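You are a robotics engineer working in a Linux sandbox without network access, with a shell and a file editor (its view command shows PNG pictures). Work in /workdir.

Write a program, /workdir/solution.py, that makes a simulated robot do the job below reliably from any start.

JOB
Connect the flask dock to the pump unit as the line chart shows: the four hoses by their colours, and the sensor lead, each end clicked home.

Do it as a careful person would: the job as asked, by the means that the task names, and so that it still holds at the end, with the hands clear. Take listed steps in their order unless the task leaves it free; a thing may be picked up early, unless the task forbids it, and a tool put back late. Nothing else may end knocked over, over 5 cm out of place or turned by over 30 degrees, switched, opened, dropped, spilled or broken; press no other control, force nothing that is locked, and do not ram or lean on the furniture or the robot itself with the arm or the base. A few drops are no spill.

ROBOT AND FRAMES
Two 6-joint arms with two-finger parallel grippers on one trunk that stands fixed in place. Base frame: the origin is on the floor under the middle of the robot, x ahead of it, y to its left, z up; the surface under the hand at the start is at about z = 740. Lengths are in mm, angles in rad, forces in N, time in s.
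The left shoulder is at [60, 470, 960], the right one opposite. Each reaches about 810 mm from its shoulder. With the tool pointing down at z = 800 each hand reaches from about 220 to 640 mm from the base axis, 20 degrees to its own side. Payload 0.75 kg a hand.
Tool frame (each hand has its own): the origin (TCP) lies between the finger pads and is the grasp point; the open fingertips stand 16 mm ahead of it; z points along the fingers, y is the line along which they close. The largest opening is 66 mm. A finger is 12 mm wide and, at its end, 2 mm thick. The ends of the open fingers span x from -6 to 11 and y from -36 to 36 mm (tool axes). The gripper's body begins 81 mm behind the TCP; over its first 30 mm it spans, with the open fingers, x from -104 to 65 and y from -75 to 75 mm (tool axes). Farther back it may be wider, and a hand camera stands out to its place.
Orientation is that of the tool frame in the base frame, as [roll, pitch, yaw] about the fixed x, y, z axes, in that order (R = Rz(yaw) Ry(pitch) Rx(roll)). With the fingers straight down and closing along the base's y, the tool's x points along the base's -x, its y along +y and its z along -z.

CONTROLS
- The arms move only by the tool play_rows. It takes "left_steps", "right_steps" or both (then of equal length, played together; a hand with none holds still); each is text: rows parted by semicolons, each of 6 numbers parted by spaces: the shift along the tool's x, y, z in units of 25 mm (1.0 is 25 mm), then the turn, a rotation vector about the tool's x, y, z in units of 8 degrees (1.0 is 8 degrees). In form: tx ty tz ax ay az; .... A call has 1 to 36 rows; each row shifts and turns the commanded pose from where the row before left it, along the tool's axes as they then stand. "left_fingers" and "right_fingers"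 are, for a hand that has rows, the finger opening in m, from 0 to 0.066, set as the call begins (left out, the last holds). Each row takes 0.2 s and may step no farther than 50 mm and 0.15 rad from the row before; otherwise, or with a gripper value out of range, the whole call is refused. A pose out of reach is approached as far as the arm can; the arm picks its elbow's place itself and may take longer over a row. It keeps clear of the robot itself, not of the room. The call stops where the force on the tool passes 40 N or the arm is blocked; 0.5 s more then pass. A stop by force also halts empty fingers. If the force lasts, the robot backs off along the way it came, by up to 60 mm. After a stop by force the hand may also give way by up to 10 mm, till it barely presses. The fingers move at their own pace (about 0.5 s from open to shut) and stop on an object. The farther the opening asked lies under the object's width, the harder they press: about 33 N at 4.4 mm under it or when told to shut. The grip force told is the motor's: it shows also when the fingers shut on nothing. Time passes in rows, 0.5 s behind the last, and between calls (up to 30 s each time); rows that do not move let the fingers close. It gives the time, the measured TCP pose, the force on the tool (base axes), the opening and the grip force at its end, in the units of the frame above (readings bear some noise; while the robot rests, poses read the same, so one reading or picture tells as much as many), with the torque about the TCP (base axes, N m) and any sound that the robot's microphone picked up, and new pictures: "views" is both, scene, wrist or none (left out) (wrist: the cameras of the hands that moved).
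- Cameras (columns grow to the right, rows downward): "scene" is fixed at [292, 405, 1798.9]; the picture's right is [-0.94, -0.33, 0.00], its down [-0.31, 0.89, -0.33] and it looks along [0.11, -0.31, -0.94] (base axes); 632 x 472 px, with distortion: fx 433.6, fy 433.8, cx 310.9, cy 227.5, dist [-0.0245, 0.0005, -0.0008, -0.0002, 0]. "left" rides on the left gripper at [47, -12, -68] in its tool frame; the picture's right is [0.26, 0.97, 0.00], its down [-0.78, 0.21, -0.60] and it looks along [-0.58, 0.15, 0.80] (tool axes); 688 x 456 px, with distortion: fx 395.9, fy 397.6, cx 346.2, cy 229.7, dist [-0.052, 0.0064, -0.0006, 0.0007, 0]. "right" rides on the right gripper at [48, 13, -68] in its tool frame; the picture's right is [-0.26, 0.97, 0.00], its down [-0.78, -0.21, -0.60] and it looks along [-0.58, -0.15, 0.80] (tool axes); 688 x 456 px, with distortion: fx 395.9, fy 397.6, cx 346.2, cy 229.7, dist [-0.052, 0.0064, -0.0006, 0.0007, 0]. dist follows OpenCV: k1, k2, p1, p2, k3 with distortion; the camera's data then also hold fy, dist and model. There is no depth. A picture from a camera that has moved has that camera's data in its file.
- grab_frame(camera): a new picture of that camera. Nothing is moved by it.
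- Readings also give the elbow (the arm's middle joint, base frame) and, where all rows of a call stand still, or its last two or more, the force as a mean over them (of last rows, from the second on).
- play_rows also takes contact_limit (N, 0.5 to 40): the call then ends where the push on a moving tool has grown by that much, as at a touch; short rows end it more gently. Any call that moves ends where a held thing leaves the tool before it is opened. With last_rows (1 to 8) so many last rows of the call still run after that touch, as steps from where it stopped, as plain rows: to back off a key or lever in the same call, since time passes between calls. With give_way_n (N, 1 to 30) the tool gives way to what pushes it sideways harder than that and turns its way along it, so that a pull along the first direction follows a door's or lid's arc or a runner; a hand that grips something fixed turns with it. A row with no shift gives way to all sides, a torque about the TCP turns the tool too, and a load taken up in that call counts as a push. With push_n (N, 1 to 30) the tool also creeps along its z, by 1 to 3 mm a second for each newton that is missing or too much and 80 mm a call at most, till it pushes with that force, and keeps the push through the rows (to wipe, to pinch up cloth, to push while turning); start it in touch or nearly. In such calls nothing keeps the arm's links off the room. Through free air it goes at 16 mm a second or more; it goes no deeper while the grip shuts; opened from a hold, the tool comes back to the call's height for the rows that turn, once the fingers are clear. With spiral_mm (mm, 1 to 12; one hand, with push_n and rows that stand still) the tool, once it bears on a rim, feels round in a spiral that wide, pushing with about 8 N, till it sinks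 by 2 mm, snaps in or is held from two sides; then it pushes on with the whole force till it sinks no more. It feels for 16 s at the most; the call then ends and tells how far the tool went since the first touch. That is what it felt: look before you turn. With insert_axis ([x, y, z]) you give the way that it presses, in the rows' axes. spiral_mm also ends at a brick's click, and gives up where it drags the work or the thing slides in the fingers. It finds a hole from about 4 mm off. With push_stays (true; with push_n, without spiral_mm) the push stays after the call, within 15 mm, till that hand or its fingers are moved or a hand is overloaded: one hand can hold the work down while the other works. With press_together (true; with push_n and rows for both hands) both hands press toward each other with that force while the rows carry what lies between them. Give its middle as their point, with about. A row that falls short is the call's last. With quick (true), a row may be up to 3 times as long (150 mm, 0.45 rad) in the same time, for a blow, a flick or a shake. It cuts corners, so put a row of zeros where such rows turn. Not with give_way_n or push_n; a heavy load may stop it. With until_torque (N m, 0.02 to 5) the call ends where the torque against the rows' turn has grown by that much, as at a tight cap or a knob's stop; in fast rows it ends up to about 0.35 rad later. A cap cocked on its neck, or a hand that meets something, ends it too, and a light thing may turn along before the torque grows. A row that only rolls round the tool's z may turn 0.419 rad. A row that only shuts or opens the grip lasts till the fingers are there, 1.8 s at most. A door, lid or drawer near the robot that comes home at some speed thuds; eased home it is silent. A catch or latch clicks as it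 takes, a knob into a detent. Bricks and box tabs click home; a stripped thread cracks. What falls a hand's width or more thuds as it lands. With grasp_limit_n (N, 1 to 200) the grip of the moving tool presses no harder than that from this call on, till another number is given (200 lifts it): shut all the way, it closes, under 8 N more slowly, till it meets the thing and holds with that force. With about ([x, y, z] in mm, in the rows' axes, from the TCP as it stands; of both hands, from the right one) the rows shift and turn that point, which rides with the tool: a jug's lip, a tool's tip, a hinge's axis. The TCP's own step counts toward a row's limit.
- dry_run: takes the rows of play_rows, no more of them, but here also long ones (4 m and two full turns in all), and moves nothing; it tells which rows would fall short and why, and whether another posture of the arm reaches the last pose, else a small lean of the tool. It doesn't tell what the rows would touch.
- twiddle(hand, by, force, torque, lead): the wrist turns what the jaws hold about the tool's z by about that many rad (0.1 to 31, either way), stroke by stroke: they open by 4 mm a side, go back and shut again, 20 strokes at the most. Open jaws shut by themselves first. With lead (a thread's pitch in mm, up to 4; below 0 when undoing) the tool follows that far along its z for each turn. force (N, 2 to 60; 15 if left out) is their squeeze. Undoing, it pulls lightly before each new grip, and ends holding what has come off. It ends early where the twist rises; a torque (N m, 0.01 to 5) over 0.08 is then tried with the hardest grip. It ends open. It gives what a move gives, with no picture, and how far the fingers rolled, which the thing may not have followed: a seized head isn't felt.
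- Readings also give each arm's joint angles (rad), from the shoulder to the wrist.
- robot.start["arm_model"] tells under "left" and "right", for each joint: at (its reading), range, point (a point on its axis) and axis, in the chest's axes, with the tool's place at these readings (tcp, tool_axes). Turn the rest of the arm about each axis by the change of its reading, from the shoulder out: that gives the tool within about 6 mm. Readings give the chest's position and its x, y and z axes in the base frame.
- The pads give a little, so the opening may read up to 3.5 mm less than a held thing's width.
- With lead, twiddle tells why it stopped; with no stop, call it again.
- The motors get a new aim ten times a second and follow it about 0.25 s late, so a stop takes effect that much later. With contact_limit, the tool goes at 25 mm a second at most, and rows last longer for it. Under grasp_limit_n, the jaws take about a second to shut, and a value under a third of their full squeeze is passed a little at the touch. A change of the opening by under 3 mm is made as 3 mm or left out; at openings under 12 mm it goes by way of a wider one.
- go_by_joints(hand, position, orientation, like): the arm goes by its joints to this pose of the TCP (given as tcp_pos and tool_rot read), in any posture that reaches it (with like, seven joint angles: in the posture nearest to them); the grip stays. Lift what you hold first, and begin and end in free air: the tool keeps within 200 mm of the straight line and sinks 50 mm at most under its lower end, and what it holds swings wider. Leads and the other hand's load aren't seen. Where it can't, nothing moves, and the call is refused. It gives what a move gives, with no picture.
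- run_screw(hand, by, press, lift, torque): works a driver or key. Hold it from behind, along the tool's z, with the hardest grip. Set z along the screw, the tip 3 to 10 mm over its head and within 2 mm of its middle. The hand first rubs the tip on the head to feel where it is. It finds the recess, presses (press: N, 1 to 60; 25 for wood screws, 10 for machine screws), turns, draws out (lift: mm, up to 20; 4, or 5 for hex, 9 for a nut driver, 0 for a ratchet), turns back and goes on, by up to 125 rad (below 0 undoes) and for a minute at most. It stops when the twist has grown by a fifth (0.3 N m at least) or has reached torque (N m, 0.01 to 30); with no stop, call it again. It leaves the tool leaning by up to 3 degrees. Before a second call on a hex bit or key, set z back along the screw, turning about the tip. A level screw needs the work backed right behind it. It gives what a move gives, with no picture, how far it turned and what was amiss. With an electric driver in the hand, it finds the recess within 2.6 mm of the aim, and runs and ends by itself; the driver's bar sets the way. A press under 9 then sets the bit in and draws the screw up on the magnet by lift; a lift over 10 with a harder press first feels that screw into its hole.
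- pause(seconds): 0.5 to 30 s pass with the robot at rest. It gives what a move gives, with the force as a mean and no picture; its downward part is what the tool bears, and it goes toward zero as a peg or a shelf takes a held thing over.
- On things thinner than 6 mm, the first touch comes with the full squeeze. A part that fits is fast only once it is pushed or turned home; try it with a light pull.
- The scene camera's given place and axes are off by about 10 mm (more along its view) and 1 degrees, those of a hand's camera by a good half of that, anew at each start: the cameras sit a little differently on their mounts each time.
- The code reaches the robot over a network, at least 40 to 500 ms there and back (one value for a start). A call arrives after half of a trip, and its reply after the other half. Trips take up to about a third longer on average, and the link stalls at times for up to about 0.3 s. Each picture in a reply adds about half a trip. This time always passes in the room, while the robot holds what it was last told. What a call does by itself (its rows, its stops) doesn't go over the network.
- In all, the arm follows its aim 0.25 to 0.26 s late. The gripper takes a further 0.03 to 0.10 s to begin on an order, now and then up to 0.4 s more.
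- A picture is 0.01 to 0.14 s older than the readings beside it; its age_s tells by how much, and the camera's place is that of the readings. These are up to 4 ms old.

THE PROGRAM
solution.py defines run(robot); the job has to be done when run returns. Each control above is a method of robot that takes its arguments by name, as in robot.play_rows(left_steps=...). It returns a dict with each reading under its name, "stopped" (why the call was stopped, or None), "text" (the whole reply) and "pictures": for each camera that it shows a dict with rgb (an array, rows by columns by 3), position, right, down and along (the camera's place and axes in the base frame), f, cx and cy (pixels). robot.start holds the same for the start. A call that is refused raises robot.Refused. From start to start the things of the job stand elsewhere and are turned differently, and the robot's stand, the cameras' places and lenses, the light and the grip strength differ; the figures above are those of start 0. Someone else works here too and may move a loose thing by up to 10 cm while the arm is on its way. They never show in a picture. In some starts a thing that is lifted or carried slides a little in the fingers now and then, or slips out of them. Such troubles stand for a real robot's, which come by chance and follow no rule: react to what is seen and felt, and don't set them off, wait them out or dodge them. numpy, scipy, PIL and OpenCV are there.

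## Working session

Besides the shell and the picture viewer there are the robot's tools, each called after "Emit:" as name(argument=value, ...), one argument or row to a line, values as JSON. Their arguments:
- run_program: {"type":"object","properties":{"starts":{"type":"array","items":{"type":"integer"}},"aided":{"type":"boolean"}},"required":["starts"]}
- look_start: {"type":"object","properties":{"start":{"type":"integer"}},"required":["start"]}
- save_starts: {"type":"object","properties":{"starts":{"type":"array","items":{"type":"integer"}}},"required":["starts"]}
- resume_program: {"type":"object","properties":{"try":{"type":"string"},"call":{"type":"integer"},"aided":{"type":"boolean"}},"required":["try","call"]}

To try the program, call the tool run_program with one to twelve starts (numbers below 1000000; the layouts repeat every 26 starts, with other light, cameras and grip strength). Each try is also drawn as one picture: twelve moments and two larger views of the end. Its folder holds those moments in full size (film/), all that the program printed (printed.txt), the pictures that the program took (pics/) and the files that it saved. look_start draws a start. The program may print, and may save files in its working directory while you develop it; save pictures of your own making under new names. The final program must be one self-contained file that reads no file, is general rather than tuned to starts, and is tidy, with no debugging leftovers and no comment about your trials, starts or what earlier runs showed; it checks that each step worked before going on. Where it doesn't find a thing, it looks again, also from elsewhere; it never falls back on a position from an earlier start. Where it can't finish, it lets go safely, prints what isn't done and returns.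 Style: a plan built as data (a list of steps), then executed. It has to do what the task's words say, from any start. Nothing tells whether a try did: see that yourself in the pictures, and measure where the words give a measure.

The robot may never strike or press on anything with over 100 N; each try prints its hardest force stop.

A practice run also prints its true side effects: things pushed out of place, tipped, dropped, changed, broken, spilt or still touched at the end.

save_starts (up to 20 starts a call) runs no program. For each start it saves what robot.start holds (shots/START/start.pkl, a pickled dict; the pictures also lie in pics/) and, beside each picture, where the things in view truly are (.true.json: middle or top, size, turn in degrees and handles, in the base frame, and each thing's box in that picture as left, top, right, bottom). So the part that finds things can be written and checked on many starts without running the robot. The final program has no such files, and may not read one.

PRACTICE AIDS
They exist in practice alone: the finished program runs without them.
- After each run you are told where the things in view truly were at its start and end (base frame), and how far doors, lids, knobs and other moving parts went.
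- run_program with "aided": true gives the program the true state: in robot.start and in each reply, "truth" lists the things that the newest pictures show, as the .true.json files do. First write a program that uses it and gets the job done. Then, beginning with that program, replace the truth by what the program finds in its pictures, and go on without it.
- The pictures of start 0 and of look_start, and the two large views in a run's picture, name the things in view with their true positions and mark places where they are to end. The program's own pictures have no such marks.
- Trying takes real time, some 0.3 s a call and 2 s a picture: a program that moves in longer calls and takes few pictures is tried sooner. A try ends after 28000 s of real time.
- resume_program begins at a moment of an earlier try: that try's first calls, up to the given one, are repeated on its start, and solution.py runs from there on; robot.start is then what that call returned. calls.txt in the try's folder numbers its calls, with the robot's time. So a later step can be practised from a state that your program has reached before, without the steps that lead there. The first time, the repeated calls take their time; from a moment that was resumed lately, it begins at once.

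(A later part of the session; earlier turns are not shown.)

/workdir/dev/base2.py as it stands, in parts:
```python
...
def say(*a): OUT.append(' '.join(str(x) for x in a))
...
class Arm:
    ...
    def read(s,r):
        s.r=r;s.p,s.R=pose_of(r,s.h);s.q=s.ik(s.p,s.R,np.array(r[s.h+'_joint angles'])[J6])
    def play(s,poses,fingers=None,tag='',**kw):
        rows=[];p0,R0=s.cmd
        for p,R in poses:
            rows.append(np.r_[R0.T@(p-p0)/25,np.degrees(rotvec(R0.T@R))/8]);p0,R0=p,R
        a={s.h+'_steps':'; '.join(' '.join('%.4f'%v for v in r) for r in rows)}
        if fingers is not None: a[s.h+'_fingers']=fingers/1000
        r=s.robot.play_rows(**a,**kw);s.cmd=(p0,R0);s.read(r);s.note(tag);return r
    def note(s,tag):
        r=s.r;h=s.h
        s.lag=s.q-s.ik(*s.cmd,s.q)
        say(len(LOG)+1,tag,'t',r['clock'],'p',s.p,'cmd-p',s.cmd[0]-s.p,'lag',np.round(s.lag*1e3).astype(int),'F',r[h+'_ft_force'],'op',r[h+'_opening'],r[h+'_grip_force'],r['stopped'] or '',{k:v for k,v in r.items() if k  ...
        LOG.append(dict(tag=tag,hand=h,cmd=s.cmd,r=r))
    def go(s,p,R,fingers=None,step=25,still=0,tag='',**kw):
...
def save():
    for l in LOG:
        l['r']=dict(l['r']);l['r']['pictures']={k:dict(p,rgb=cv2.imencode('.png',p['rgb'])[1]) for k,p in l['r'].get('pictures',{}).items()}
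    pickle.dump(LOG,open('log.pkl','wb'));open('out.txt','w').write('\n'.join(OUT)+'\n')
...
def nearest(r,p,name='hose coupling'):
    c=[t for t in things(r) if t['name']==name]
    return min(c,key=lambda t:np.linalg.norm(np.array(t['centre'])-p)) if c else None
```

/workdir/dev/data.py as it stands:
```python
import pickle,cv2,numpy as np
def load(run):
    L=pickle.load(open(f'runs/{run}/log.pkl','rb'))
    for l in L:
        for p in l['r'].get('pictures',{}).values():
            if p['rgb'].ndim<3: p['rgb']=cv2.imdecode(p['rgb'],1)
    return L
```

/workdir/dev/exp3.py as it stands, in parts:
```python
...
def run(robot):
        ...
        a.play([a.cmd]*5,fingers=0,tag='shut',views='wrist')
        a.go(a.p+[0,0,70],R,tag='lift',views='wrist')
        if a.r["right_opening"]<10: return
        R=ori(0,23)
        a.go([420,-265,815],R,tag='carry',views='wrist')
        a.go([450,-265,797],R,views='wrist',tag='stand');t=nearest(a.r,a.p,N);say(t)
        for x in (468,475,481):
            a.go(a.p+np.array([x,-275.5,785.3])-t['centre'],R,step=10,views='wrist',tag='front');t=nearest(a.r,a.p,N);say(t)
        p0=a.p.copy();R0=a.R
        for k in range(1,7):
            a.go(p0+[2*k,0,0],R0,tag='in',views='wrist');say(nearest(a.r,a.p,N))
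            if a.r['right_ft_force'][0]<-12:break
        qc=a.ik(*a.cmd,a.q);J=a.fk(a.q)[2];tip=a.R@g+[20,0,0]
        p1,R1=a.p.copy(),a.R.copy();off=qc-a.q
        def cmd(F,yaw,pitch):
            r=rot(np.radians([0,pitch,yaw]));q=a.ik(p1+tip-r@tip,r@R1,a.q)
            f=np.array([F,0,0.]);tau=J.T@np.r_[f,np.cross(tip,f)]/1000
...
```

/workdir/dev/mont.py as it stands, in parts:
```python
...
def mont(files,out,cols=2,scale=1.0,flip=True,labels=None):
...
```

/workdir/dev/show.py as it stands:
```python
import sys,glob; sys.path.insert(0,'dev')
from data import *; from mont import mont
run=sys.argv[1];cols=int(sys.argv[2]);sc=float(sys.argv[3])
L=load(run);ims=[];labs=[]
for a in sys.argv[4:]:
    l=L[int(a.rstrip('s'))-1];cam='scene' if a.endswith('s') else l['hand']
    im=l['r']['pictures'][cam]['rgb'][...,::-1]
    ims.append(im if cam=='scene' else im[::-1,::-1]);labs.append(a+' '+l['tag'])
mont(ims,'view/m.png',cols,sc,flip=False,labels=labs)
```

```bash
cd /workdir; cat runs/016_start16/out.txt | cut -c1-300 | grep -v miss | sed "s/{'name': 'sensor plug', //; s/'size': \[14.0, 14.0, 48.0\], //; s/cmd-p.*F \[/F [/; s/, 'foot.*}/}/" | tail -n +11 | tr '\n' ' ' | sed 's/} \([0-9]\)/}\n\1/g';python dev/show.py 016_start16 3 0.6 12 17 0 2>&1 | tail -1
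```

```text
10 front t 23.2 p [ 464.  -264.2  797.5] F [-4.1, -2.7, 1.7] op 12.4 33.2   'centre': [466.0, -274.0, 783.0], 'yaw': -81.0, 'tilt': 89}
11 front t 24.3 p [ 473.3 -265.8  798.5] F [-4.2, -2.3, 0.9] op 12.4 32.5   'centre': [475.0, -276.0, 784.0], 'yaw': -83.0, 'tilt': 89}
12 front t 25.4 p [ 480.1 -265.9  799.7] F [-4.1, -3.1, 0.6] op 12.4 33.1   'centre': [482.0, -276.0, 786.0], 'yaw': -81.0, 'tilt': 89}
13 in t 26.5 p [ 482.2 -265.5  799.9] F [-3.7, -2.9, 0.8] op 12.4 32.7   'centre': [484.0, -275.0, 786.0], 'yaw': -81.0, 'tilt': 89}
14 in t 27.6 p [ 483.6 -266.1  799.6] F [-5.3, -1.9, 0.5] op 12.4 32.9   'centre': [485.0, -276.0, 786.0], 'yaw': -80.0, 'tilt': 89}
15 in t 28.6 p [ 484.4 -265.3  798.9] F [-6.9, -2.8, 1.5] op 12.4 33.2   'centre': [486.0, -275.0, 785.0], 'yaw': -79.0, 'tilt': 88}
16 in t 29.9 p [ 484.6 -265.   797.8] F [-10.4, -4.9, 3.7] op 12.4 32.3   'centre': [486.0, -275.0, 784.0], 'yaw': -77.0, 'tilt': 88}
17 in t 31.0 p [ 485.  -265.1  797.6] F [-19.1, -7.5, 7.6] op 12.4 33.7   'centre': [486.0, -274.0, 784.0], 'yaw': -75.0, 'tilt': 88}
18 push5,0 t 32.0 p [ 485.1 -265.2  797.5] F [-21.0, -5.9, 5.6] op 12.4 32.8   'centre': [486.0, -274.0, 784.0], 'yaw': -75.0, 'tilt': 88}
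19 push10,0 t 33.1 p [ 485.2 -265.5  797.6] F [-26.6, -5.2, 7.3] op 12.4 33.0   'centre': [486.0, -274.0, 784.0], 'yaw': -75.0, 'tilt': 88}
20 push14,0 t 34.3 p [ 485.3 -265.5  797.6] F [-29.0, -3.2, 5.9] op 12.4 32.4   'centre': [486.0, -274.0, 784.0], 'yaw': -76.0, 'tilt': 88}
21 push18,2 t 35.4 p [ 486.4 -266.8  797.1] F [-32.6, -3.5, 5.4] op 12.4 32.7   'centre': [486.0, -275.0, 783.0], 'yaw': -83.0, 'tilt': 89}
22 push18,-2 t 36.5 p [ 486.2 -265.   796.4] F [-34.7, -4.6, 6.5] op 12.4 33.3   'centre': [486.0, -274.0, 783.0], 'yaw': -93.0, 'tilt': 90}
23 push22,2 t 37.6 p [ 488.1 -266.2  796.4] F [-32.5, -2.3, 2.2] op 12.4 33.0   'centre': [486.0, -275.0, 783.0], 'yaw': -90.0, 'tilt': 91}
24 push22,-2 t 38.7 p [ 487.7 -265.   796.5] F [-33.4, -3.0, 1.7] op 12.4 33.0   'centre': [486.0, -274.0, 782.0], 'yaw': -94.0, 'tilt': 91}
25 push26,3 t 39.8 p [ 491.4 -266.8  796.5] F [-29.0, -0.9, 1.2] op 12.4 33.6   'centre': [486.0, -276.0, 782.0], 'yaw': -91.0, 'tilt': 91}
26 push26,-3 t 40.9 p [ 491.2 -265.   797.1] F [-28.9, -2.0, -4.4] op 12.4 33.2   'centre': [486.0, -274.0, 783.0], 'yaw': -98.0, 'tilt': 91}
27 push26,0 t 42.1 p [ 492.1 -266.   796.8] F [-27.3, -0.7, 0.2] op 12.4 33.2   'centre': [486.0, -275.0, 783.0], 'yaw': -99.0, 'tilt': 92}
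28 relax t 43.4 p [ 491.8 -264.9  795.8] F [-1.6, -0.3, 2.1] op 12.4 33.5   29 open t 44.8 p [ 493.4 -264.1  796.4] F [0.0, 0.6, -0.3] op 30.2 0.1   'centre': [457.0, -340.0, 748.0], 'yaw': -96.0, 'tilt': 86}
30 away t 46.3 p [ 465.6 -264.5  859.6] F [4.6, 2.7, -1.8] op 30.2 0.2   'centre': [457.0, -340.0, 748.0], 'yaw': -96.0, 'tilt': 86} 
```

View /workdir/view/m.png

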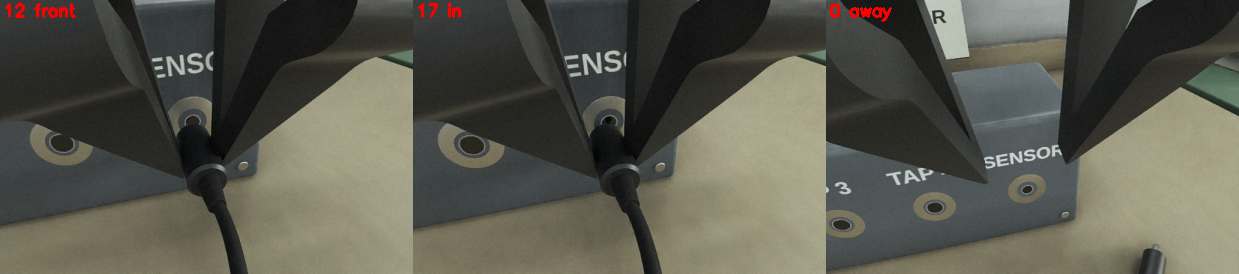

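```bash
cd /workdir; cat > dev/zoom.py <<'EOF'
import sys; sys.path.insert(0,'dev')
from data import *; from mont import mont
run=sys.argv[1];cols=int(sys.argv[2]);sc=float(sys.argv[3]);x0,y0,x1,y1=map(int,sys.argv[4:8])
L=load(run);ims=[];labs=[]
for a in sys.argv[8:]:
    l=L[int(a)-1];im=l['r']['pictures'][l['hand']]['rgb'][::-1,::-1,::-1][y0:y1,x0:x1]
    ims.append((255*(im/255.)**.6).astype(np.uint8));labs.append(a+' '+l['tag'])
mont(ims,'view/m.png',cols,sc,flip=False,labels=labs)
EOF
python dev/zoom.py 016_start16 4 3 260 150 390 350 11 14 15 17
```

```text
(no output)
```

View /workdir/view/m.png

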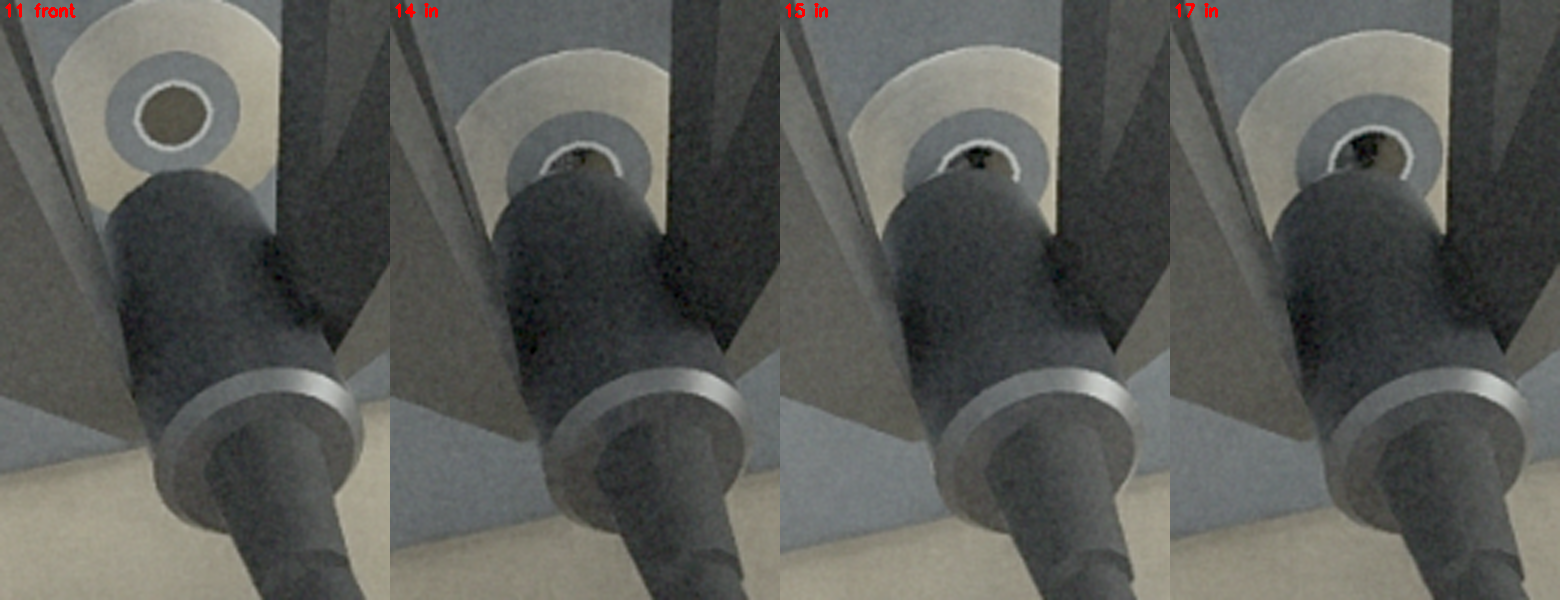

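```bash
cd /workdir; python - <<'EOF'
s=open('dev/exp3.py').read()
i=s.index("        p0=a.p.copy();R0=a.R")
s=s[:i]+'''        r=robot.play_rows(right_steps='; '.join(['0 0 0 0 0 0']*3),push_n=20,spiral_mm=3,insert_axis=(a.R.T@[1,0,0]).tolist(),views='wrist')
        a.read(r);a.note('spiral');say(r['text'][:600].replace('\\n',' | '));say(nearest(a.r,a.p,N))
        a.play([a.cmd]*3,tag='still',views='wrist');say(nearest(a.r,a.p,N))
        a.play([a.cmd]*3,fingers=30,tag='open',views='wrist');say(nearest(a.r,a.p,N))
        a.go(a.p+[-30,0,60],R,tag='away',views='wrist');say(nearest(a.r,a.p,N))
    finally: save()
'''
open('dev/exp4.py','w').write(s)
EOF
cat dev/base2.py dev/exp4.py > solution.py
```

```text
(no output)
```

Emit:
run_program(
  starts=[16],
  aided=true,
)

```text
start 16: the program ran to its end; ended at 35 s after 16 calls; force stops 0; side effects: none; picture: runs/017_start16/film.png
truly, at the start (base frame, mm): red hose middle [375.0, -89.0, 745.0]; hose coupling middle [360.0, 205.0, 750.0], turned -67.0 degrees; hose coupling middle [333.0, -381.0, 750.0], turned -122.0 degrees; green hose middle [278.0, 132.0, 747.0]; hose coupling middle [283.0, 427.0, 749.0], turned -171.0 degrees; hose coupling middle [317.0, -161.0, 749.0], turned 2.0 degrees; blue hose middle [448.0, 49.0, 743.0]; hose coupling middle [473.0, 341.0, 748.0], turned -175.0 degrees; hose coupling middle [386.0, -241.0, 748.0], turned -18.0 degrees; yellow hose middle [294.0, 60.0, 745.0]; hose coupling middle [341.0, 353.0, 750.0], turned -115.0 degrees; hose coupling middle [228.0, -229.0, 750.0], turned -94.0 degrees; sensor lead middle [466.0, -158.0, 744.0]; sensor plug middle [431.0, -394.0, 747.0], turned -5.0 degrees
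truly, at the end (base frame, mm): red hose middle [375.0, -89.0, 745.0]; hose coupling middle [360.0, 205.0, 750.0], turned -73.0 degrees; hose coupling middle [333.0, -381.0, 750.0], turned -123.0 degrees; green hose middle [278.0, 132.0, 747.0]; hose coupling middle [283.0, 427.0, 749.0], turned -171.0 degrees; hose coupling middle [317.0, -161.0, 749.0], turned 2.0 degrees; blue hose middle [448.0, 49.0, 743.0]; hose coupling middle [473.0, 341.0, 748.0], turned -175.0 degrees; hose coupling middle [386.0, -241.0, 749.0], turned -10.0 degrees; yellow hose middle [294.0, 60.0, 745.0]; hose coupling middle [341.0, 353.0, 750.0], turned -115.0 degrees; hose coupling middle [228.0, -229.0, 750.0], turned -94.0 degrees; sensor lead middle [429.0, -131.0, 756.0]; sensor plug middle [496.0, -278.0, 785.0], turned -94.0 degrees; line chart middle [760.0, -39.0, 918.0], turned -90.0 degrees
```

```bash
cd /workdir; cat runs/017_start16/out.txt | cut -c1-700 | grep -v miss | sed "s/{'name': 'sensor plug', //; s/'size': \[14.0, 14.0, 48.0\], //; s/, 'foot.*}/}/" | tail -n +15
```

```text
12 front t 25.5 p [ 477.6 -266.2  799.8] cmd-p [ 2.5 -2.7 -4.3] lag [  8 -14   9  -2  -1  10] F [-5.1, -2.5, 1.2] op 12.6 32.6  
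'centre': [481.0, -276.0, 786.0], 'yaw': 10.0, 'tilt': 89}
13 spiral t 30.7 p [ 494.3 -269.3  799. ] cmd-p [-14.2   0.4  -3.5] lag [ -25   28  -84  109   69 -124] F [-2.2, 0.9, 6.0] op 12.6 33.1 stopped in row 3 (right hand): it sank and bears again, or is held from two sides; the commanded pose is now the measured one {'the right tool went since the first touch': [9.8, -1.9, 0.1], 'heard': 'snap', 'stopped in row 3 (right hand)': 'it sank and bears again, or is held from two sides; the commanded pose is now the measured one'}
clock: 30.7 | left_tcp_pos: [328.3, 399.1, 1049.2] | left_tool_rot: [-3.121, 0.002, -3.141] | left_ft_force: [0.5, -1.0, 1.0] | left_mean force: [4.77, -1.81, 2.45] | left_moment: [0.03, 0.03, 0.02] | left_opening: 65.9 | left_grip_force: 0.0 | left_joint angles: [0.244, -0.272, 0.0, 1.897, 0.019, 1.511, 0.243] | left_elbow: [37.0, 476.0, 1265.0] | right_tcp_pos: [494.3, -269.3, 799.0] | right_tool_rot: [-3.129, 0.36, 3.138] | right_ft_force: [-2.2, 0.9, 6.0] | right_mean force: [-13.4, -4.36, 4.25] | right_moment: [0.08, -0.13, 0.02] | right_opening: 12.6 | right_grip_force: 33.1 | right_joint angles: [0.51, 0.513, 0.0, 1.815
'centre': [496.0, -278.0, 785.0], 'yaw': -91.0, 'tilt': 90}
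14 still t 32.0 p [ 494.2 -269.3  799. ] cmd-p [-14.1   0.4  -3.5] lag [ -25   28  -84  108   70 -121] F [-0.6, -0.2, 4.2] op 12.6 32.7  
'centre': [496.0, -278.0, 785.0], 'yaw': -93.0, 'tilt': 90}
15 open t 33.5 p [ 495.1 -270.1  799.3] cmd-p [-15.    1.2  -3.8] lag [ -26   28  -84  101   70 -118] F [-0.5, 0.5, -0.7] op 30.4 0.0  
'centre': [496.0, -278.0, 785.0], 'yaw': -94.0, 'tilt': 90}
16 away t 35.0 p [ 483.6 -272.8  862.9] cmd-p [-19.4   1.2   6.3] lag [ -33   72 -105   68   66  -90] F [5.5, 3.0, -2.1] op 30.4 0.1  
'centre': [496.0, -278.0, 785.0], 'yaw': -94.0, 'tilt': 90}
```

```bash
cd /workdir; df -h . | tail -1; du -sh runs; ls runs/017_start16/pics | head -8; python - <<'EOF'
import pickle,numpy as np,cv2,sys
sys.path.insert(0,'dev')
from data import *
s=pickle.load(open('shots/0/start.pkl','rb'))
print(s['arm_model']['left'])
L=load('017_start16');a=L[3]['r']['pictures']['right'];print({k:v for k,v in a.items() if k!='rgb'})
import glob
for f in sorted(glob.glob('runs/017_start16/pics/*right.png')):
    b=cv2.imread(f)[...,::-1];print(f,np.abs(b.astype(int)-a['rgb']).max(),end='; ')
EOF
```

```text
/dev/vda        252G  1.9G   80G   3% /
412M	runs
000_left.json
000_left.png
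000_right.json
000_right.png
000_scene.json
000_scene.png
002_right.json
002_right.png
{'at': [1.04755, 0.22742, 0.0, 1.2254, -0.00087, 1.69995, 1.04667], 'range': [[-3.05433, 3.05433], [-1.81514, 1.22173], [0.0, 0.0], [0.03491, 3.10669], [-3.05433, 3.05433], [-1.8326, 2.19911], [-3.05433, 3.05433]], 'point': [[60.0, 470.0, -48.0], [60.0, 470.0, 0.0], [60.0, 470.0, 0.0], [122.8, 361.2, 278.9], [222.0, 189.1, 302.4], [271.6, 103.1, 314.2], [271.1, 104.2, 209.4]], 'axis': [[0.0, 0.0, -1.0], [0.8662, 0.4997, 0.0], [0.0, 0.0, 0.0], [0.8662, 0.4997, 0.0], [-0.4962, 0.8602, -0.1177], [0.8662, 0.4998, 0.0008], [0.0049, -0.0101, 0.9999]], 'slides': [False, False, False, False, False, False, False], 'tcp': [270.7, 105.1, 114.4], 'tool_axes': [[-1.0, -0.0001, 0.0041], [0.0, 0.9999, 0.0101], [-0.0041, 0.0101, -0.9999]]}
{'position': array([ 443. , -319.3,  827.9]), 'right': array([ 0.9673, -0.2374,  0.0892]), 'down': array([-0.2006, -0.5007,  0.8421]), 'along': array([-0.1552, -0.8324, -0.5319]), 'f': 395.9, 'cx': 346.2, 'cy': 229.7, 'fy': 397.6, 'dist': array([-0.052 ,  0.0064, -0.0006,  0.0007,  0.    ]), 'model': 'radial', 'age_s': 0.1}
runs/017_start16/pics/000_right.png 229; runs/017_start16/pics/002_right.png 239; runs/017_start16/pics/004_right.png 236; runs/017_start16/pics/005_right.png 0; runs/017_start16/pics/006_right.png 240; runs/017_start16/pics/007_right.png 242; runs/017_start16/pics/009_right.png 244; runs/017_start16/pics/010_right.png 233; runs/017_start16/pics/012_right.png 230; runs/017_start16/pics/013_right.png 234; runs/017_start16/pics/014_right.png 235; runs/017_start16/pics/015_right.png 235; runs/017_start16/pics/016_right.png 239; runs/017_start16/pics/018_right.png 241; runs/017_start16/pics/019_right.png 230; runs/017_start16/pics/020_right.png 223;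 
```

```bash
mkdir -p /workdir/src; cd /workdir; cat > src/a.py <<'EOF'
"""Connect the flask dock to the pump unit: four hoses and the sensor lead.

Lengths are in mm. Poses are 4 x 4 matrices, in the base frame unless said otherwise.
An "end" is a hose coupling or the sensor plug. Its frame lies in the middle of its
sleeve, with x toward its tip. A socket's frame lies in its mouth, with x into the unit.
"""
from collections import namedtuple
from itertools import product

import cv2
import numpy as np
from scipy.ndimage import map_coordinates
from scipy.spatial.transform import Rotation

# --------------------------------------------------------------------------- the job

Step = namedtuple("Step", "colour unit socket")
PLAN = [
    Step("red", "dock", "HOUSE"),
    Step("green", "dock", "HIGHLAND"),
    Step("blue", "dock", "FILTER"),
    Step("yellow", "dock", "VALLEY"),
    Step("red", "pump", "TAP 1"),
    Step("green", "pump", "TAP 2"),
    Step("blue", "pump", "TAP 3"),
    Step("yellow", "pump", "TAP 4"),
    Step("black", "pump", "SENSOR"),
]

# A unit's frame is that of its leftmost socket; sockets and side walls are given by their y.
Unit = namedtuple("Unit", "sockets left right")
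UNITS = {
    "dock": Unit({"FILTER": 0, "HOUSE": -54, "VALLEY": -108, "HIGHLAND": -162}, 41, -236),
    "pump": Unit({"TAP 1": 0, "TAP 2": -54, "TAP 3": -108, "TAP 4": -162, "SENSOR": -218}, 41, -251),
}
TABLE_Z = 740
SOCKET_Z = 785
FACE_TOP, FACE_FOOT = 48, -41.5         # the edges of a unit's face, from its sockets
RING_RADII = 12.4, 6.5                  # the brass ring round a socket

# From the sleeve's middle, "tip" is the distance to the tip; "tail" is the cone behind it.
Shape = namedtuple("Shape", "radius tip tail")
COUPLING = Shape(8.5, 29, (5.0, 3.75))
PLUG = Shape(7.0, 23, (4.25, 2.75))
HALF_SLEEVE = 13


def shape_of(colour):
    return PLUG if colour == "black" else COUPLING


class Trouble(Exception):
    """A step went wrong in a way that a fresh look and another attempt may mend."""


# -------------------------------------------------------------------------- geometry

def pose(at=(0, 0, 0), turn=(0, 0, 0)):
    """The pose with this origin and this rotation vector."""
    result = np.eye(4)
    result[:3, :3] = cv2.Rodrigues(np.array(turn, float))[0]
    result[:3, 3] = at
    return result


def shift(x=0.0, y=0.0, z=0.0):
    return pose((x, y, z))


def spin(x=0.0, y=0.0, z=0.0):
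    """A turn in degrees."""
    return pose(turn=np.radians([x, y, z]))


inverse = np.linalg.inv
norm = np.linalg.norm


def place(frame, points):
    return np.asarray(points) @ frame[:3, :3].T + frame[:3, 3]


def between(first, second):
    """Shift and rotation vector from one pose to another, along the first one's axes."""
    step = inverse(first) @ second
    return np.r_[step[:3, 3], Rotation.from_matrix(step[:3, :3]).as_rotvec()]


def heading(frame):
    return np.degrees(np.arctan2(frame[1, 0], frame[0, 0]))


def leaning(lean, roll=0.0):
    """Tool axes with the fingers down and, by lean, ahead; all of it rolled about x."""
    return spin(x=roll) @ spin(y=180 - lean)


def circle(x, radius, count=32):
    """A circle round the x axis."""
    angles = np.linspace(0, 2 * np.pi, count, endpoint=False)
    return np.c_[np.full(count, x), radius * np.cos(angles), radius * np.sin(angles)]


def grid(*axes):
    return np.stack(np.meshgrid(*axes, indexing="ij"), -1).reshape(-1, len(axes)).astype(float)

EOF
cat > src/c.py <<'EOF'

# ------------------------------------------------------------------------------ arms

class Hand:
    """One arm: moves it to poses in spite of its soft joints, and takes its pictures."""

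    JOINTS = [0, 1, 3, 4, 5, 6]
    FRICTION = np.array([3.5, 22, 10, 3, 5, 5]) / 1000       # rad that a joint trails its aim
    STIFFNESS = np.array([155, 250, 370, 82, 184, 50]) * 1000  # N mm / rad

    def __init__(self, robot, name):
        self.robot, self.name = robot, name
        self.side = 1 if name == "left" else -1
        model = robot.start["arm_model"][name]
        chest = np.array(robot.start["chest position"])
        self.zero = np.array(model["at"])[self.JOINTS]
        self.pivots = np.array(model["point"])[self.JOINTS] + chest
        self.axes = np.array(model["axis"])[self.JOINTS]
        self.axes /= norm(self.axes, axis=1, keepdims=True)
        self.zero_tool = pose(model["tcp"] + chest,
                              Rotation.from_matrix(np.transpose(model["tool_axes"])).as_rotvec())
        self.wrist = place(inverse(self.zero_tool), self.pivots[4])
        self.bias = np.zeros(6)
        self.read(robot.start)
        self.aim = self.tool
        picture = robot.start["pictures"][name]
        axes = np.transpose([picture["right"], picture["down"], picture["along"]])
        self.mount = inverse(self.tool) @ pose(picture["position"], Rotation.from_matrix(axes).as_rotvec())

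    def forward(self, joints):
        """The tool's pose at these joint angles, and its Jacobian."""
        frame, axes, pivots = np.eye(4), [], []
        for axis, pivot, angle in zip(self.axes, self.pivots, joints - self.zero):
            axes.append(frame[:3, :3] @ axis)
            pivots.append(place(frame, pivot))
            link = pose(turn=axis * angle)
            link[:3, 3] = pivot - link[:3, :3] @ pivot
            frame = frame @ link
        tool = frame @ self.zero_tool
        return tool, np.vstack([np.cross(axes, tool[:3, 3] - pivots).T, np.transpose(axes)])

    def solve(self, tool, joints):
        """The joint angles, near the given ones, that put the tool at this pose."""
        for _ in range(12):
            reached, jacobian = self.forward(joints)
            error = (between(reached, tool).reshape(2, 3) @ reached[:3, :3].T).ravel()
            if np.abs(error).max() < 1e-3:
                break
            joints = joints + np.clip(np.linalg.lstsq(jacobian, error, rcond=None)[0], -0.2, 0.2)
        return joints

    def stretch(self, tool):
        """The distance from shoulder to wrist with the tool at this pose."""
        return norm(place(tool, self.wrist) - self.pivots[1])

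    def read(self, reply):
        own = {key[len(self.name) + 1:]: value for key, value in reply.items() if key.startswith(self.name)}
        self.tool = pose(own["tcp_pos"], Rotation.from_euler("xyz", own["tool_rot"]).as_rotvec())
        self.joints = self.solve(self.tool, np.array(own["joint angles"])[self.JOINTS])
        self.opening = own["opening"]
        self.force = np.array(own["ft_force"])
        self.stopped = reply.get("stopped")
        self.heard = str(reply.get("heard", ""))

    def rows(self, aims):
        steps = [between(a, b) for a, b in zip([self.aim] + aims, aims)]
        units = np.repeat([25, np.radians(8)], 3)
        return {self.name + "_steps": "; ".join(" ".join(f"{v:.4f}" for v in step / units) for step in steps)}

    def play(self, aims, opening=None, **options):
        if opening is not None:
            options[self.name + "_fingers"] = opening / 1000
        self.read(self.robot.play_rows(**self.rows(aims), **options))
        self.aim = self.tool if self.stopped else aims[-1]

    def set_fingers(self, opening):
        self.play([self.aim] * 4, opening)

    def go(self, goal, opening=None, stride=30):
        """Move in a straight line, aiming each joint ahead by what its friction takes."""
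        way = between(self.tool, goal)
        count = int(np.clip(np.ceil(max(norm(way[:3]) / stride, norm(way[3:]) / 0.09)), 1, 34))
        start = joints = self.joints
        lead = self.solve(self.aim, joints) - joints
        sense, aims = np.zeros(6), []
        for part in np.arange(1, count + 1) / count:
            ahead = self.solve(self.tool @ pose(way[:3] * part, way[3:] * part), joints)
            moves = np.abs(ahead - joints) > 0.0007
            sense = np.where(moves, np.sign(ahead - joints), sense)
            lead = np.where(moves, sense * self.FRICTION - self.bias, lead)
            if not aims:
                aims.append(self.forward(joints + lead)[0])
            aims.append(self.forward(ahead + lead)[0])
            joints = ahead
        self.play(aims, opening)
        if not self.stopped and norm(self.tool[:3, 3] - goal[:3, 3]) < 5:
            slid = (self.joints - start) * sense > 0.004
            self.bias += 0.5 * slid * np.clip(self.joints - joints, -0.01, 0.01)

    def look(self):
        reply = self.robot.grab_frame(camera=self.name)
        return View(self, reply["pictures"][self.name])

EOF
cat > src/b.py <<'EOF'

class View:
    def __init__(self, hand, picture):
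        self.hand, self.tool, self.opening = hand, hand.tool, hand.opening
EOF
cat > dev/wrap.py <<'EOF'


# ---- development logging
import pickle as _pk, traceback as _tb, time as _tm
_LOG = []; _OUT = []
np.set_printoptions(precision=1, suppress=True, linewidth=220)
def say(*a): _OUT.append(' '.join(str(x) for x in a))
class _Proxy:
    def __init__(s, robot): s._r = robot; s.start = robot.start; s.Refused = robot.Refused; s.n = 0; s.truth = None
    def __getattr__(s, name):
        f = getattr(s._r, name)
        def call(**kw):
            r = f(**kw); s.n += 1
            d = {k: v for k, v in r.items() if k != 'pictures' and k != 'text'}
            d['pictures'] = {k: dict(p, rgb=cv2.imencode('.png', p['rgb'])[1]) for k, p in r.get('pictures', {}).items()}
            if 'truth' in r: s.truth = r['truth']
            who = [x.name for x in _tb.extract_stack()[:-1] if x.name not in ('play', 'call', '<module>', 'run', '_run', 'wrapped', '<listcomp>')][-3:]
            _LOG.append(dict(n=s.n, call=name, kw=kw, r=d, who=who))
            h = 'left' if any(k.startswith('left') for k in kw) or 'left' in kw.values() else 'right'
            if name == 'dry_run': say(s.n, 'dry', h[0], r['text'][:150].replace('\n', ' '))
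            elif name == 'grab_frame': say(s.n, 'PIC', h[0], '/'.join(who))
            else: say(s.n, '/'.join(who), h[0], 't%.0f' % r['clock'], np.array(r[h + '_tcp_pos']), 'F', np.round(r[h + '_ft_force']).astype(int), 'op', r[h + '_opening'], r.get('heard', ''), r['stopped'] or '', *[v for k, v in r.items() if 'first touch' in k])
            return r
        return call
_run = run
def run(robot):
    p = _Proxy(robot); globals()['_P'] = p
    st = dict(robot.start); st['pictures'] = {k: dict(q, rgb=cv2.imencode('.png', q['rgb'])[1]) for k, q in st['pictures'].items()}
    _LOG.append(dict(n=0, call='start', kw={}, r=st, who=[]))
    try: _run(p)
    except BaseException:
        say(_tb.format_exc()); raise
    finally:
        _pk.dump(_LOG, open('log.pkl', 'wb')); open('out.txt', 'w').write('\n'.join(_OUT) + '\n')
EOF
cat > dev/collect.py <<'EOF'

def run(robot):
    hands=[Hand(robot,'left'),Hand(robot,'right')]
    park=lambda h:h.go(shift(300,h.side*400,1050)@leaning(-20))
    park(hands[1])
    for h,ys,us in ((hands[0],(70,230,390,550),(380,220,60)),(hands[1],(-390,-230,-70),(-20,-130,-240))):
        for y in ys: h.go(shift(300,y,1040)@leaning(-20));h.look()
        for y in us: h.go(shift(320,y,925)@leaning(-2));h.look()
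        park(h)
EOF
cat src/a.py src/b.py src/c.py dev/collect.py dev/wrap.py > solution.py
```

```text
(no output)
```

Emit:
run_program(
  starts=[6,10,15,16,17,21,23,25],
  aided=true,
)

```text
start 6: the program ran to its end; ended at 35 s after 29 calls; force stops 0; side effects: none; picture: runs/018_start6/film.png
truly, at the start (base frame, mm): red hose middle [372.0, 128.0, 743.0]; hose coupling middle [369.0, 424.0, 748.0], turned -5.0 degrees; hose coupling middle [391.0, -168.0, 748.0], turned 1.0 degrees; green hose middle [247.0, 191.0, 743.0]; hose coupling middle [229.0, 487.0, 748.0], turned -174.0 degrees; hose coupling middle [265.0, -106.0, 748.0], turned -9.0 degrees; blue hose middle [455.0, 222.0, 743.0]; hose coupling middle [421.0, 518.0, 748.0], turned -172.0 degrees; hose coupling middle [489.0, -73.0, 748.0], turned -161.0 degrees; yellow hose middle [338.0, 282.0, 743.0]; hose coupling middle [349.0, 578.0, 748.0], turned -179.0 degrees; hose coupling middle [328.0, -15.0, 748.0], turned -4.0 degrees; sensor lead middle [448.0, 78.0, 744.0]; sensor plug middle [487.0, -147.0, 747.0], turned 180.0 degrees
truly, at the end (base frame, mm): red hose middle [372.0, 128.0, 743.0]; hose coupling middle [391.0, -168.0, 748.0], turned 1.0 degrees; green hose middle [247.0, 191.0, 743.0]; hose coupling middle [265.0, -106.0, 748.0], turned -9.0 degrees; blue hose middle [455.0, 222.0, 743.0]; hose coupling middle [489.0, -73.0, 748.0], turned -161.0 degrees; yellow hose middle [338.0, 282.0, 743.0]; hose coupling middle [349.0, 578.0, 748.0], turned -179.0 degrees; hose coupling middle [328.0, -15.0, 748.0], turned -4.0 degrees; sensor lead middle [448.0, 78.0, 744.0]; sensor plug middle [487.0, -147.0, 747.0], turned 180.0 degrees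; hot tag middle [490.0, -600.0, 765.0], turned -96.0 degrees

start 10: the program ran to its end; ended at 40 s after 29 calls; force stops 0; side effects: none; picture: runs/018_start10/film.png
truly, at the start (base frame, mm): red hose middle [431.0, 51.0, 743.0]; hose coupling middle [469.0, 346.0, 748.0], turned -8.0 degrees; hose coupling middle [392.0, -243.0, 748.0], turned -10.0 degrees; green hose middle [233.0, 161.0, 743.0]; hose coupling middle [225.0, 458.0, 748.0], turned -176.0 degrees; hose coupling middle [240.0, -136.0, 748.0], turned -11.0 degrees; blue hose middle [487.0, 119.0, 743.0]; hose coupling middle [482.0, 416.0, 748.0], turned -178.0 degrees; hose coupling middle [492.0, -178.0, 748.0], turned -161.0 degrees; yellow hose middle [317.0, 97.0, 743.0]; hose coupling middle [286.0, 393.0, 748.0], turned -171.0 degrees; hose coupling middle [348.0, -198.0, 748.0], turned 5.0 degrees; sensor lead middle [483.0, -59.0, 746.0]; sensor plug middle [467.0, -297.0, 747.0], turned 174.0 degrees; line chart middle [761.0, 91.0, 918.0], turned -91.0 degrees
truly, at the end (base frame, mm): red hose middle [431.0, 51.0, 743.0]; hose coupling middle [469.0, 346.0, 748.0], turned -8.0 degrees; hose coupling middle [392.0, -243.0, 748.0], turned -10.0 degrees; green hose middle [233.0, 161.0, 743.0]; hose coupling middle [225.0, 458.0, 748.0], turned -176.0 degrees; hose coupling middle [240.0, -136.0, 748.0], turned -11.0 degrees; blue hose middle [487.0, 119.0, 743.0]; hose coupling middle [482.0, 416.0, 748.0], turned -178.0 degrees; hose coupling middle [492.0, -178.0, 748.0], turned -161.0 degrees; yellow hose middle [317.0, 97.0, 743.0]; hose coupling middle [286.0, 393.0, 748.0], turned -171.0 degrees; hose coupling middle [348.0, -198.0,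 748.0], turned 5.0 degrees; sensor lead middle [483.0, -59.0, 746.0]; sensor plug middle [467.0, -297.0, 747.0], turned 174.0 degrees

start 15: the program ran to its end; ended at 42 s after 29 calls; force stops 0; side effects: none; picture: runs/018_start15/film.png
truly, at the start (base frame, mm): red hose middle [399.0, 0.0, 745.0]; hose coupling middle [497.0, 278.0, 749.0], turned -32.0 degrees; hose coupling middle [350.0, -291.0, 748.0], turned 180.0 degrees; green hose middle [273.0, 213.0, 743.0]; hose coupling middle [302.0, 508.0, 748.0], turned 177.0 degrees; hose coupling middle [245.0, -83.0, 748.0], turned -18.0 degrees; blue hose middle [454.0, 137.0, 743.0]; hose coupling middle [418.0, 432.0, 748.0], turned -173.0 degrees; hose coupling middle [495.0, -157.0, 748.0], turned 3.0 degrees; yellow hose middle [289.0, 47.0, 743.0]; hose coupling middle [296.0, 344.0, 748.0], turned -178.0 degrees; hose coupling middle [282.0, -250.0, 748.0], turned -3.0 degrees; sensor lead middle [478.0, -29.0, 745.0]; sensor plug middle [472.0, -264.0, 747.0], turned 173.0 degrees
truly, at the end (base frame, mm): red hose middle [399.0, 0.0, 745.0]; hose coupling middle [497.0, 278.0, 749.0], turned -32.0 degrees; hose coupling middle [350.0, -291.0, 748.0], turned 180.0 degrees; green hose middle [273.0, 213.0, 743.0]; hose coupling middle [302.0, 508.0, 748.0], turned 177.0 degrees; hose coupling middle [245.0, -83.0, 748.0], turned -18.0 degrees; blue hose middle [454.0, 137.0, 743.0]; hose coupling middle [418.0, 432.0, 748.0], turned -173.0 degrees; hose coupling middle [495.0, -157.0, 748.0], turned 3.0 degrees; yellow hose middle [289.0, 47.0, 743.0]; hose coupling middle [296.0, 344.0, 748.0], turned -178.0 degrees; hose coupling middle [282.0, -250.0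, 748.0], turned -3.0 degrees; sensor lead middle [478.0, -29.0, 745.0]; sensor plug middle [472.0, -264.0, 747.0], turned 173.0 degrees

start 16: the program ran to its end; ended at 35 s after 29 calls; force stops 0; side effects: none; picture: runs/018_start16/film.png
truly, at the start (base frame, mm): red hose middle [375.0, -89.0, 745.0]; hose coupling middle [360.0, 205.0, 750.0], turned -67.0 degrees; hose coupling middle [333.0, -381.0, 750.0], turned -122.0 degrees; green hose middle [278.0, 132.0, 747.0]; hose coupling middle [283.0, 427.0, 749.0], turned -171.0 degrees; hose coupling middle [317.0, -161.0, 749.0], turned 2.0 degrees; blue hose middle [448.0, 49.0, 743.0]; hose coupling middle [473.0, 341.0, 748.0], turned -175.0 degrees; hose coupling middle [386.0, -241.0, 748.0], turned -18.0 degrees; yellow hose middle [294.0, 60.0, 745.0]; hose coupling middle [341.0, 353.0, 750.0], turned -115.0 degrees; hose coupling middle [228.0, -229.0, 750.0], turned -94.0 degrees; sensor lead middle [466.0, -158.0, 744.0]; sensor plug middle [431.0, -394.0, 747.0], turned -5.0 degrees
truly, at the end (base frame, mm): red hose middle [375.0, -89.0, 745.0]; hose coupling middle [360.0, 205.0, 750.0], turned -67.0 degrees; hose coupling middle [333.0, -381.0, 750.0], turned -122.0 degrees; green hose middle [278.0, 132.0, 747.0]; hose coupling middle [283.0, 427.0, 749.0], turned -171.0 degrees; hose coupling middle [317.0, -161.0, 749.0], turned 2.0 degrees; blue hose middle [448.0, 49.0, 743.0]; hose coupling middle [473.0, 341.0, 748.0], turned -175.0 degrees; hose coupling middle [386.0, -241.0, 748.0], turned -18.0 degrees; yellow hose middle [294.0, 60.0, 745.0]; hose coupling middle [341.0, 353.0, 750.0], turned -115.0 degrees; hose coupling middle [228.0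, -229.0, 750.0], turned -94.0 degrees; sensor lead middle [466.0, -158.0, 744.0]; sensor plug middle [431.0, -394.0, 747.0], turned -5.0 degrees

start 17: the program ran to its end; ended at 43 s after 29 calls; force stops 0; side effects: none; picture: runs/018_start17/film.png
truly, at the start (base frame, mm): red hose middle [429.0, 194.0, 744.0]; hose coupling middle [444.0, 487.0, 748.0], turned 179.0 degrees; hose coupling middle [493.0, -91.0, 749.0], turned -9.0 degrees; green hose middle [310.0, 201.0, 743.0]; hose coupling middle [298.0, 497.0, 748.0], turned -175.0 degrees; hose coupling middle [323.0, -96.0, 748.0], turned -14.0 degrees; blue hose middle [371.0, 24.0, 743.0]; hose coupling middle [393.0, 320.0, 748.0], turned 177.0 degrees; hose coupling middle [349.0, -272.0, 748.0], turned -20.0 degrees; yellow hose middle [256.0, 49.0, 743.0]; hose coupling middle [226.0, 344.0, 748.0], turned -171.0 degrees; hose coupling middle [286.0, -247.0, 748.0], turned 4.0 degrees; sensor lead middle [453.0, -7.0, 743.0]; sensor plug middle [419.0, -228.0, 747.0], turned 177.0 degrees
truly, at the end (base frame, mm): red hose middle [429.0, 194.0, 744.0]; hose coupling middle [444.0, 487.0, 748.0], turned 179.0 degrees; green hose middle [310.0, 201.0, 743.0]; hose coupling middle [298.0, 497.0, 748.0], turned -175.0 degrees; hose coupling middle [323.0, -96.0, 748.0], turned -14.0 degrees; blue hose middle [371.0, 24.0, 743.0]; hose coupling middle [393.0, 320.0, 748.0], turned 177.0 degrees; hose coupling middle [349.0, -272.0, 748.0], turned -20.0 degrees; yellow hose middle [256.0, 49.0, 743.0]; hose coupling middle [226.0, 344.0, 748.0], turned -171.0 degrees; hose coupling middle [286.0, -247.0, 748.0], turned 4.0 degrees; sensor lead middle [453.0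, -7.0, 743.0]

start 21: the program ran to its end; ended at 46 s after 29 calls; force stops 0; side effects: none; picture: runs/018_start21/film.png
truly, at the start (base frame, mm): red hose middle [400.0, 213.0, 743.0]; hose coupling middle [375.0, 509.0, 748.0], turned 4.0 degrees; hose coupling middle [425.0, -83.0, 748.0], turned 2.0 degrees; green hose middle [330.0, 30.0, 743.0]; hose coupling middle [322.0, 327.0, 748.0], turned -176.0 degrees; hose coupling middle [338.0, -267.0, 748.0], turned -11.0 degrees; blue hose middle [476.0, 70.0, 743.0]; hose coupling middle [451.0, 366.0, 748.0], turned -174.0 degrees; hose coupling middle [502.0, -226.0, 748.0], turned -167.0 degrees; yellow hose middle [257.0, 52.0, 743.0]; hose coupling middle [222.0, 347.0, 748.0], turned -170.0 degrees; hose coupling middle [292.0, -243.0, 748.0], turned 5.0 degrees; sensor lead middle [473.0, -56.0, 746.0]; sensor plug middle [456.0, -294.0, 747.0], turned 13.0 degrees
truly, at the end (base frame, mm): red hose middle [400.0, 213.0, 743.0]; hose coupling middle [425.0, -83.0, 748.0], turned 2.0 degrees; green hose middle [330.0, 30.0, 743.0]; hose coupling middle [322.0, 327.0, 748.0], turned -176.0 degrees; hose coupling middle [338.0, -267.0, 748.0], turned -11.0 degrees; blue hose middle [476.0, 70.0, 743.0]; hose coupling middle [451.0, 366.0, 748.0], turned -174.0 degrees; hose coupling middle [502.0, -226.0, 748.0], turned -167.0 degrees; yellow hose middle [257.0, 52.0, 743.0]; hose coupling middle [222.0, 347.0, 748.0], turned -170.0 degrees; hose coupling middle [292.0, -243.0, 748.0], turned 5.0 degrees; sensor lead middle [473.0, -56.0, 746.0]; sensor plug middle [456.0, -294.0, 747.0], turned 13.0 degrees

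start 23: the program ran to its end; ended at 33 s after 29 calls; force stops 0; side effects: none; picture: runs/018_start23/film.png
truly, at the start (base frame, mm): red hose middle [491.0, 76.0, 745.0]; hose coupling middle [475.0, 373.0, 749.0], turned -22.0 degrees; hose coupling middle [491.0, -221.0, 748.0], turned -179.0 degrees; green hose middle [323.0, -23.0, 743.0]; hose coupling middle [275.0, 268.0, 748.0], turned -1.0 degrees; hose coupling middle [359.0, -317.0, 748.0], turned -4.0 degrees; blue hose middle [447.0, 94.0, 743.0]; hose coupling middle [512.0, 384.0, 748.0], turned 166.0 degrees; hose coupling middle [396.0, -198.0, 748.0], turned -13.0 degrees; yellow hose middle [356.0, 63.0, 745.0]; hose coupling middle [381.0, 347.0, 748.0], turned 15.0 degrees; hose coupling middle [227.0, -200.0, 748.0], turned 148.0 degrees; sensor lead middle [463.0, -109.0, 745.0]; sensor plug middle [423.0, -344.0, 747.0], turned -8.0 degrees
truly, at the end (base frame, mm): red hose middle [491.0, 76.0, 745.0]; hose coupling middle [475.0, 373.0, 749.0], turned -22.0 degrees; hose coupling middle [491.0, -221.0, 748.0], turned -179.0 degrees; green hose middle [323.0, -23.0, 743.0]; hose coupling middle [275.0, 268.0, 748.0], turned -1.0 degrees; hose coupling middle [359.0, -317.0, 748.0], turned -4.0 degrees; blue hose middle [447.0, 94.0, 743.0]; hose coupling middle [512.0, 384.0, 748.0], turned 166.0 degrees; hose coupling middle [396.0, -198.0, 748.0], turned -13.0 degrees; yellow hose middle [356.0, 63.0, 745.0]; hose coupling middle [381.0, 347.0, 748.0], turned 15.0 degrees; hose coupling middle [227.0, -200.0, 748.0], turned 148.0 degrees; sensor lead middle [463.0, -109.0, 745.0]; sensor plug middle [423.0, -344.0, 747.0], turned -8.0 degrees

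start 25: the program ran to its end; ended at 39 s after 29 calls; force stops 0; side effects: none; picture: runs/018_start25/film.png
truly, at the start (base frame, mm): red hose middle [518.0, 52.0, 743.0]; hose coupling middle [492.0, 348.0, 748.0], turned 4.0 degrees; hose coupling middle [543.0, -244.0, 748.0], turned 2.0 degrees; green hose middle [288.0, 85.0, 743.0]; hose coupling middle [309.0, 382.0, 748.0], turned 178.0 degrees; hose coupling middle [267.0, -211.0, 748.0], turned -16.0 degrees; blue hose middle [372.0, 14.0, 745.0]; hose coupling middle [440.0, 301.0, 748.0], turned -21.0 degrees; hose coupling middle [354.0, -281.0, 748.0], turned -178.0 degrees; yellow hose middle [393.0, 71.0, 743.0]; hose coupling middle [367.0, 367.0, 748.0], turned -167.0 degrees; hose coupling middle [419.0, -225.0, 748.0], turned 2.0 degrees; sensor lead middle [501.0, -33.0, 744.0]; sensor plug middle [504.0, -268.0, 747.0], turned -174.0 degrees
truly, at the end (base frame, mm): red hose middle [518.0, 52.0, 743.0]; hose coupling middle [543.0, -244.0, 748.0], turned 2.0 degrees; green hose middle [288.0, 85.0, 743.0]; hose coupling middle [309.0, 382.0, 748.0], turned 178.0 degrees; hose coupling middle [267.0, -211.0, 748.0], turned -16.0 degrees; blue hose middle [372.0, 14.0, 745.0]; hose coupling middle [354.0, -281.0, 748.0], turned -178.0 degrees; yellow hose middle [393.0, 71.0, 743.0]; hose coupling middle [419.0, -225.0, 748.0], turned 2.0 degrees; sensor lead middle [501.0, -33.0, 744.0]; sensor plug middle [504.0, -268.0, 747.0], turned -174.0 degrees
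```

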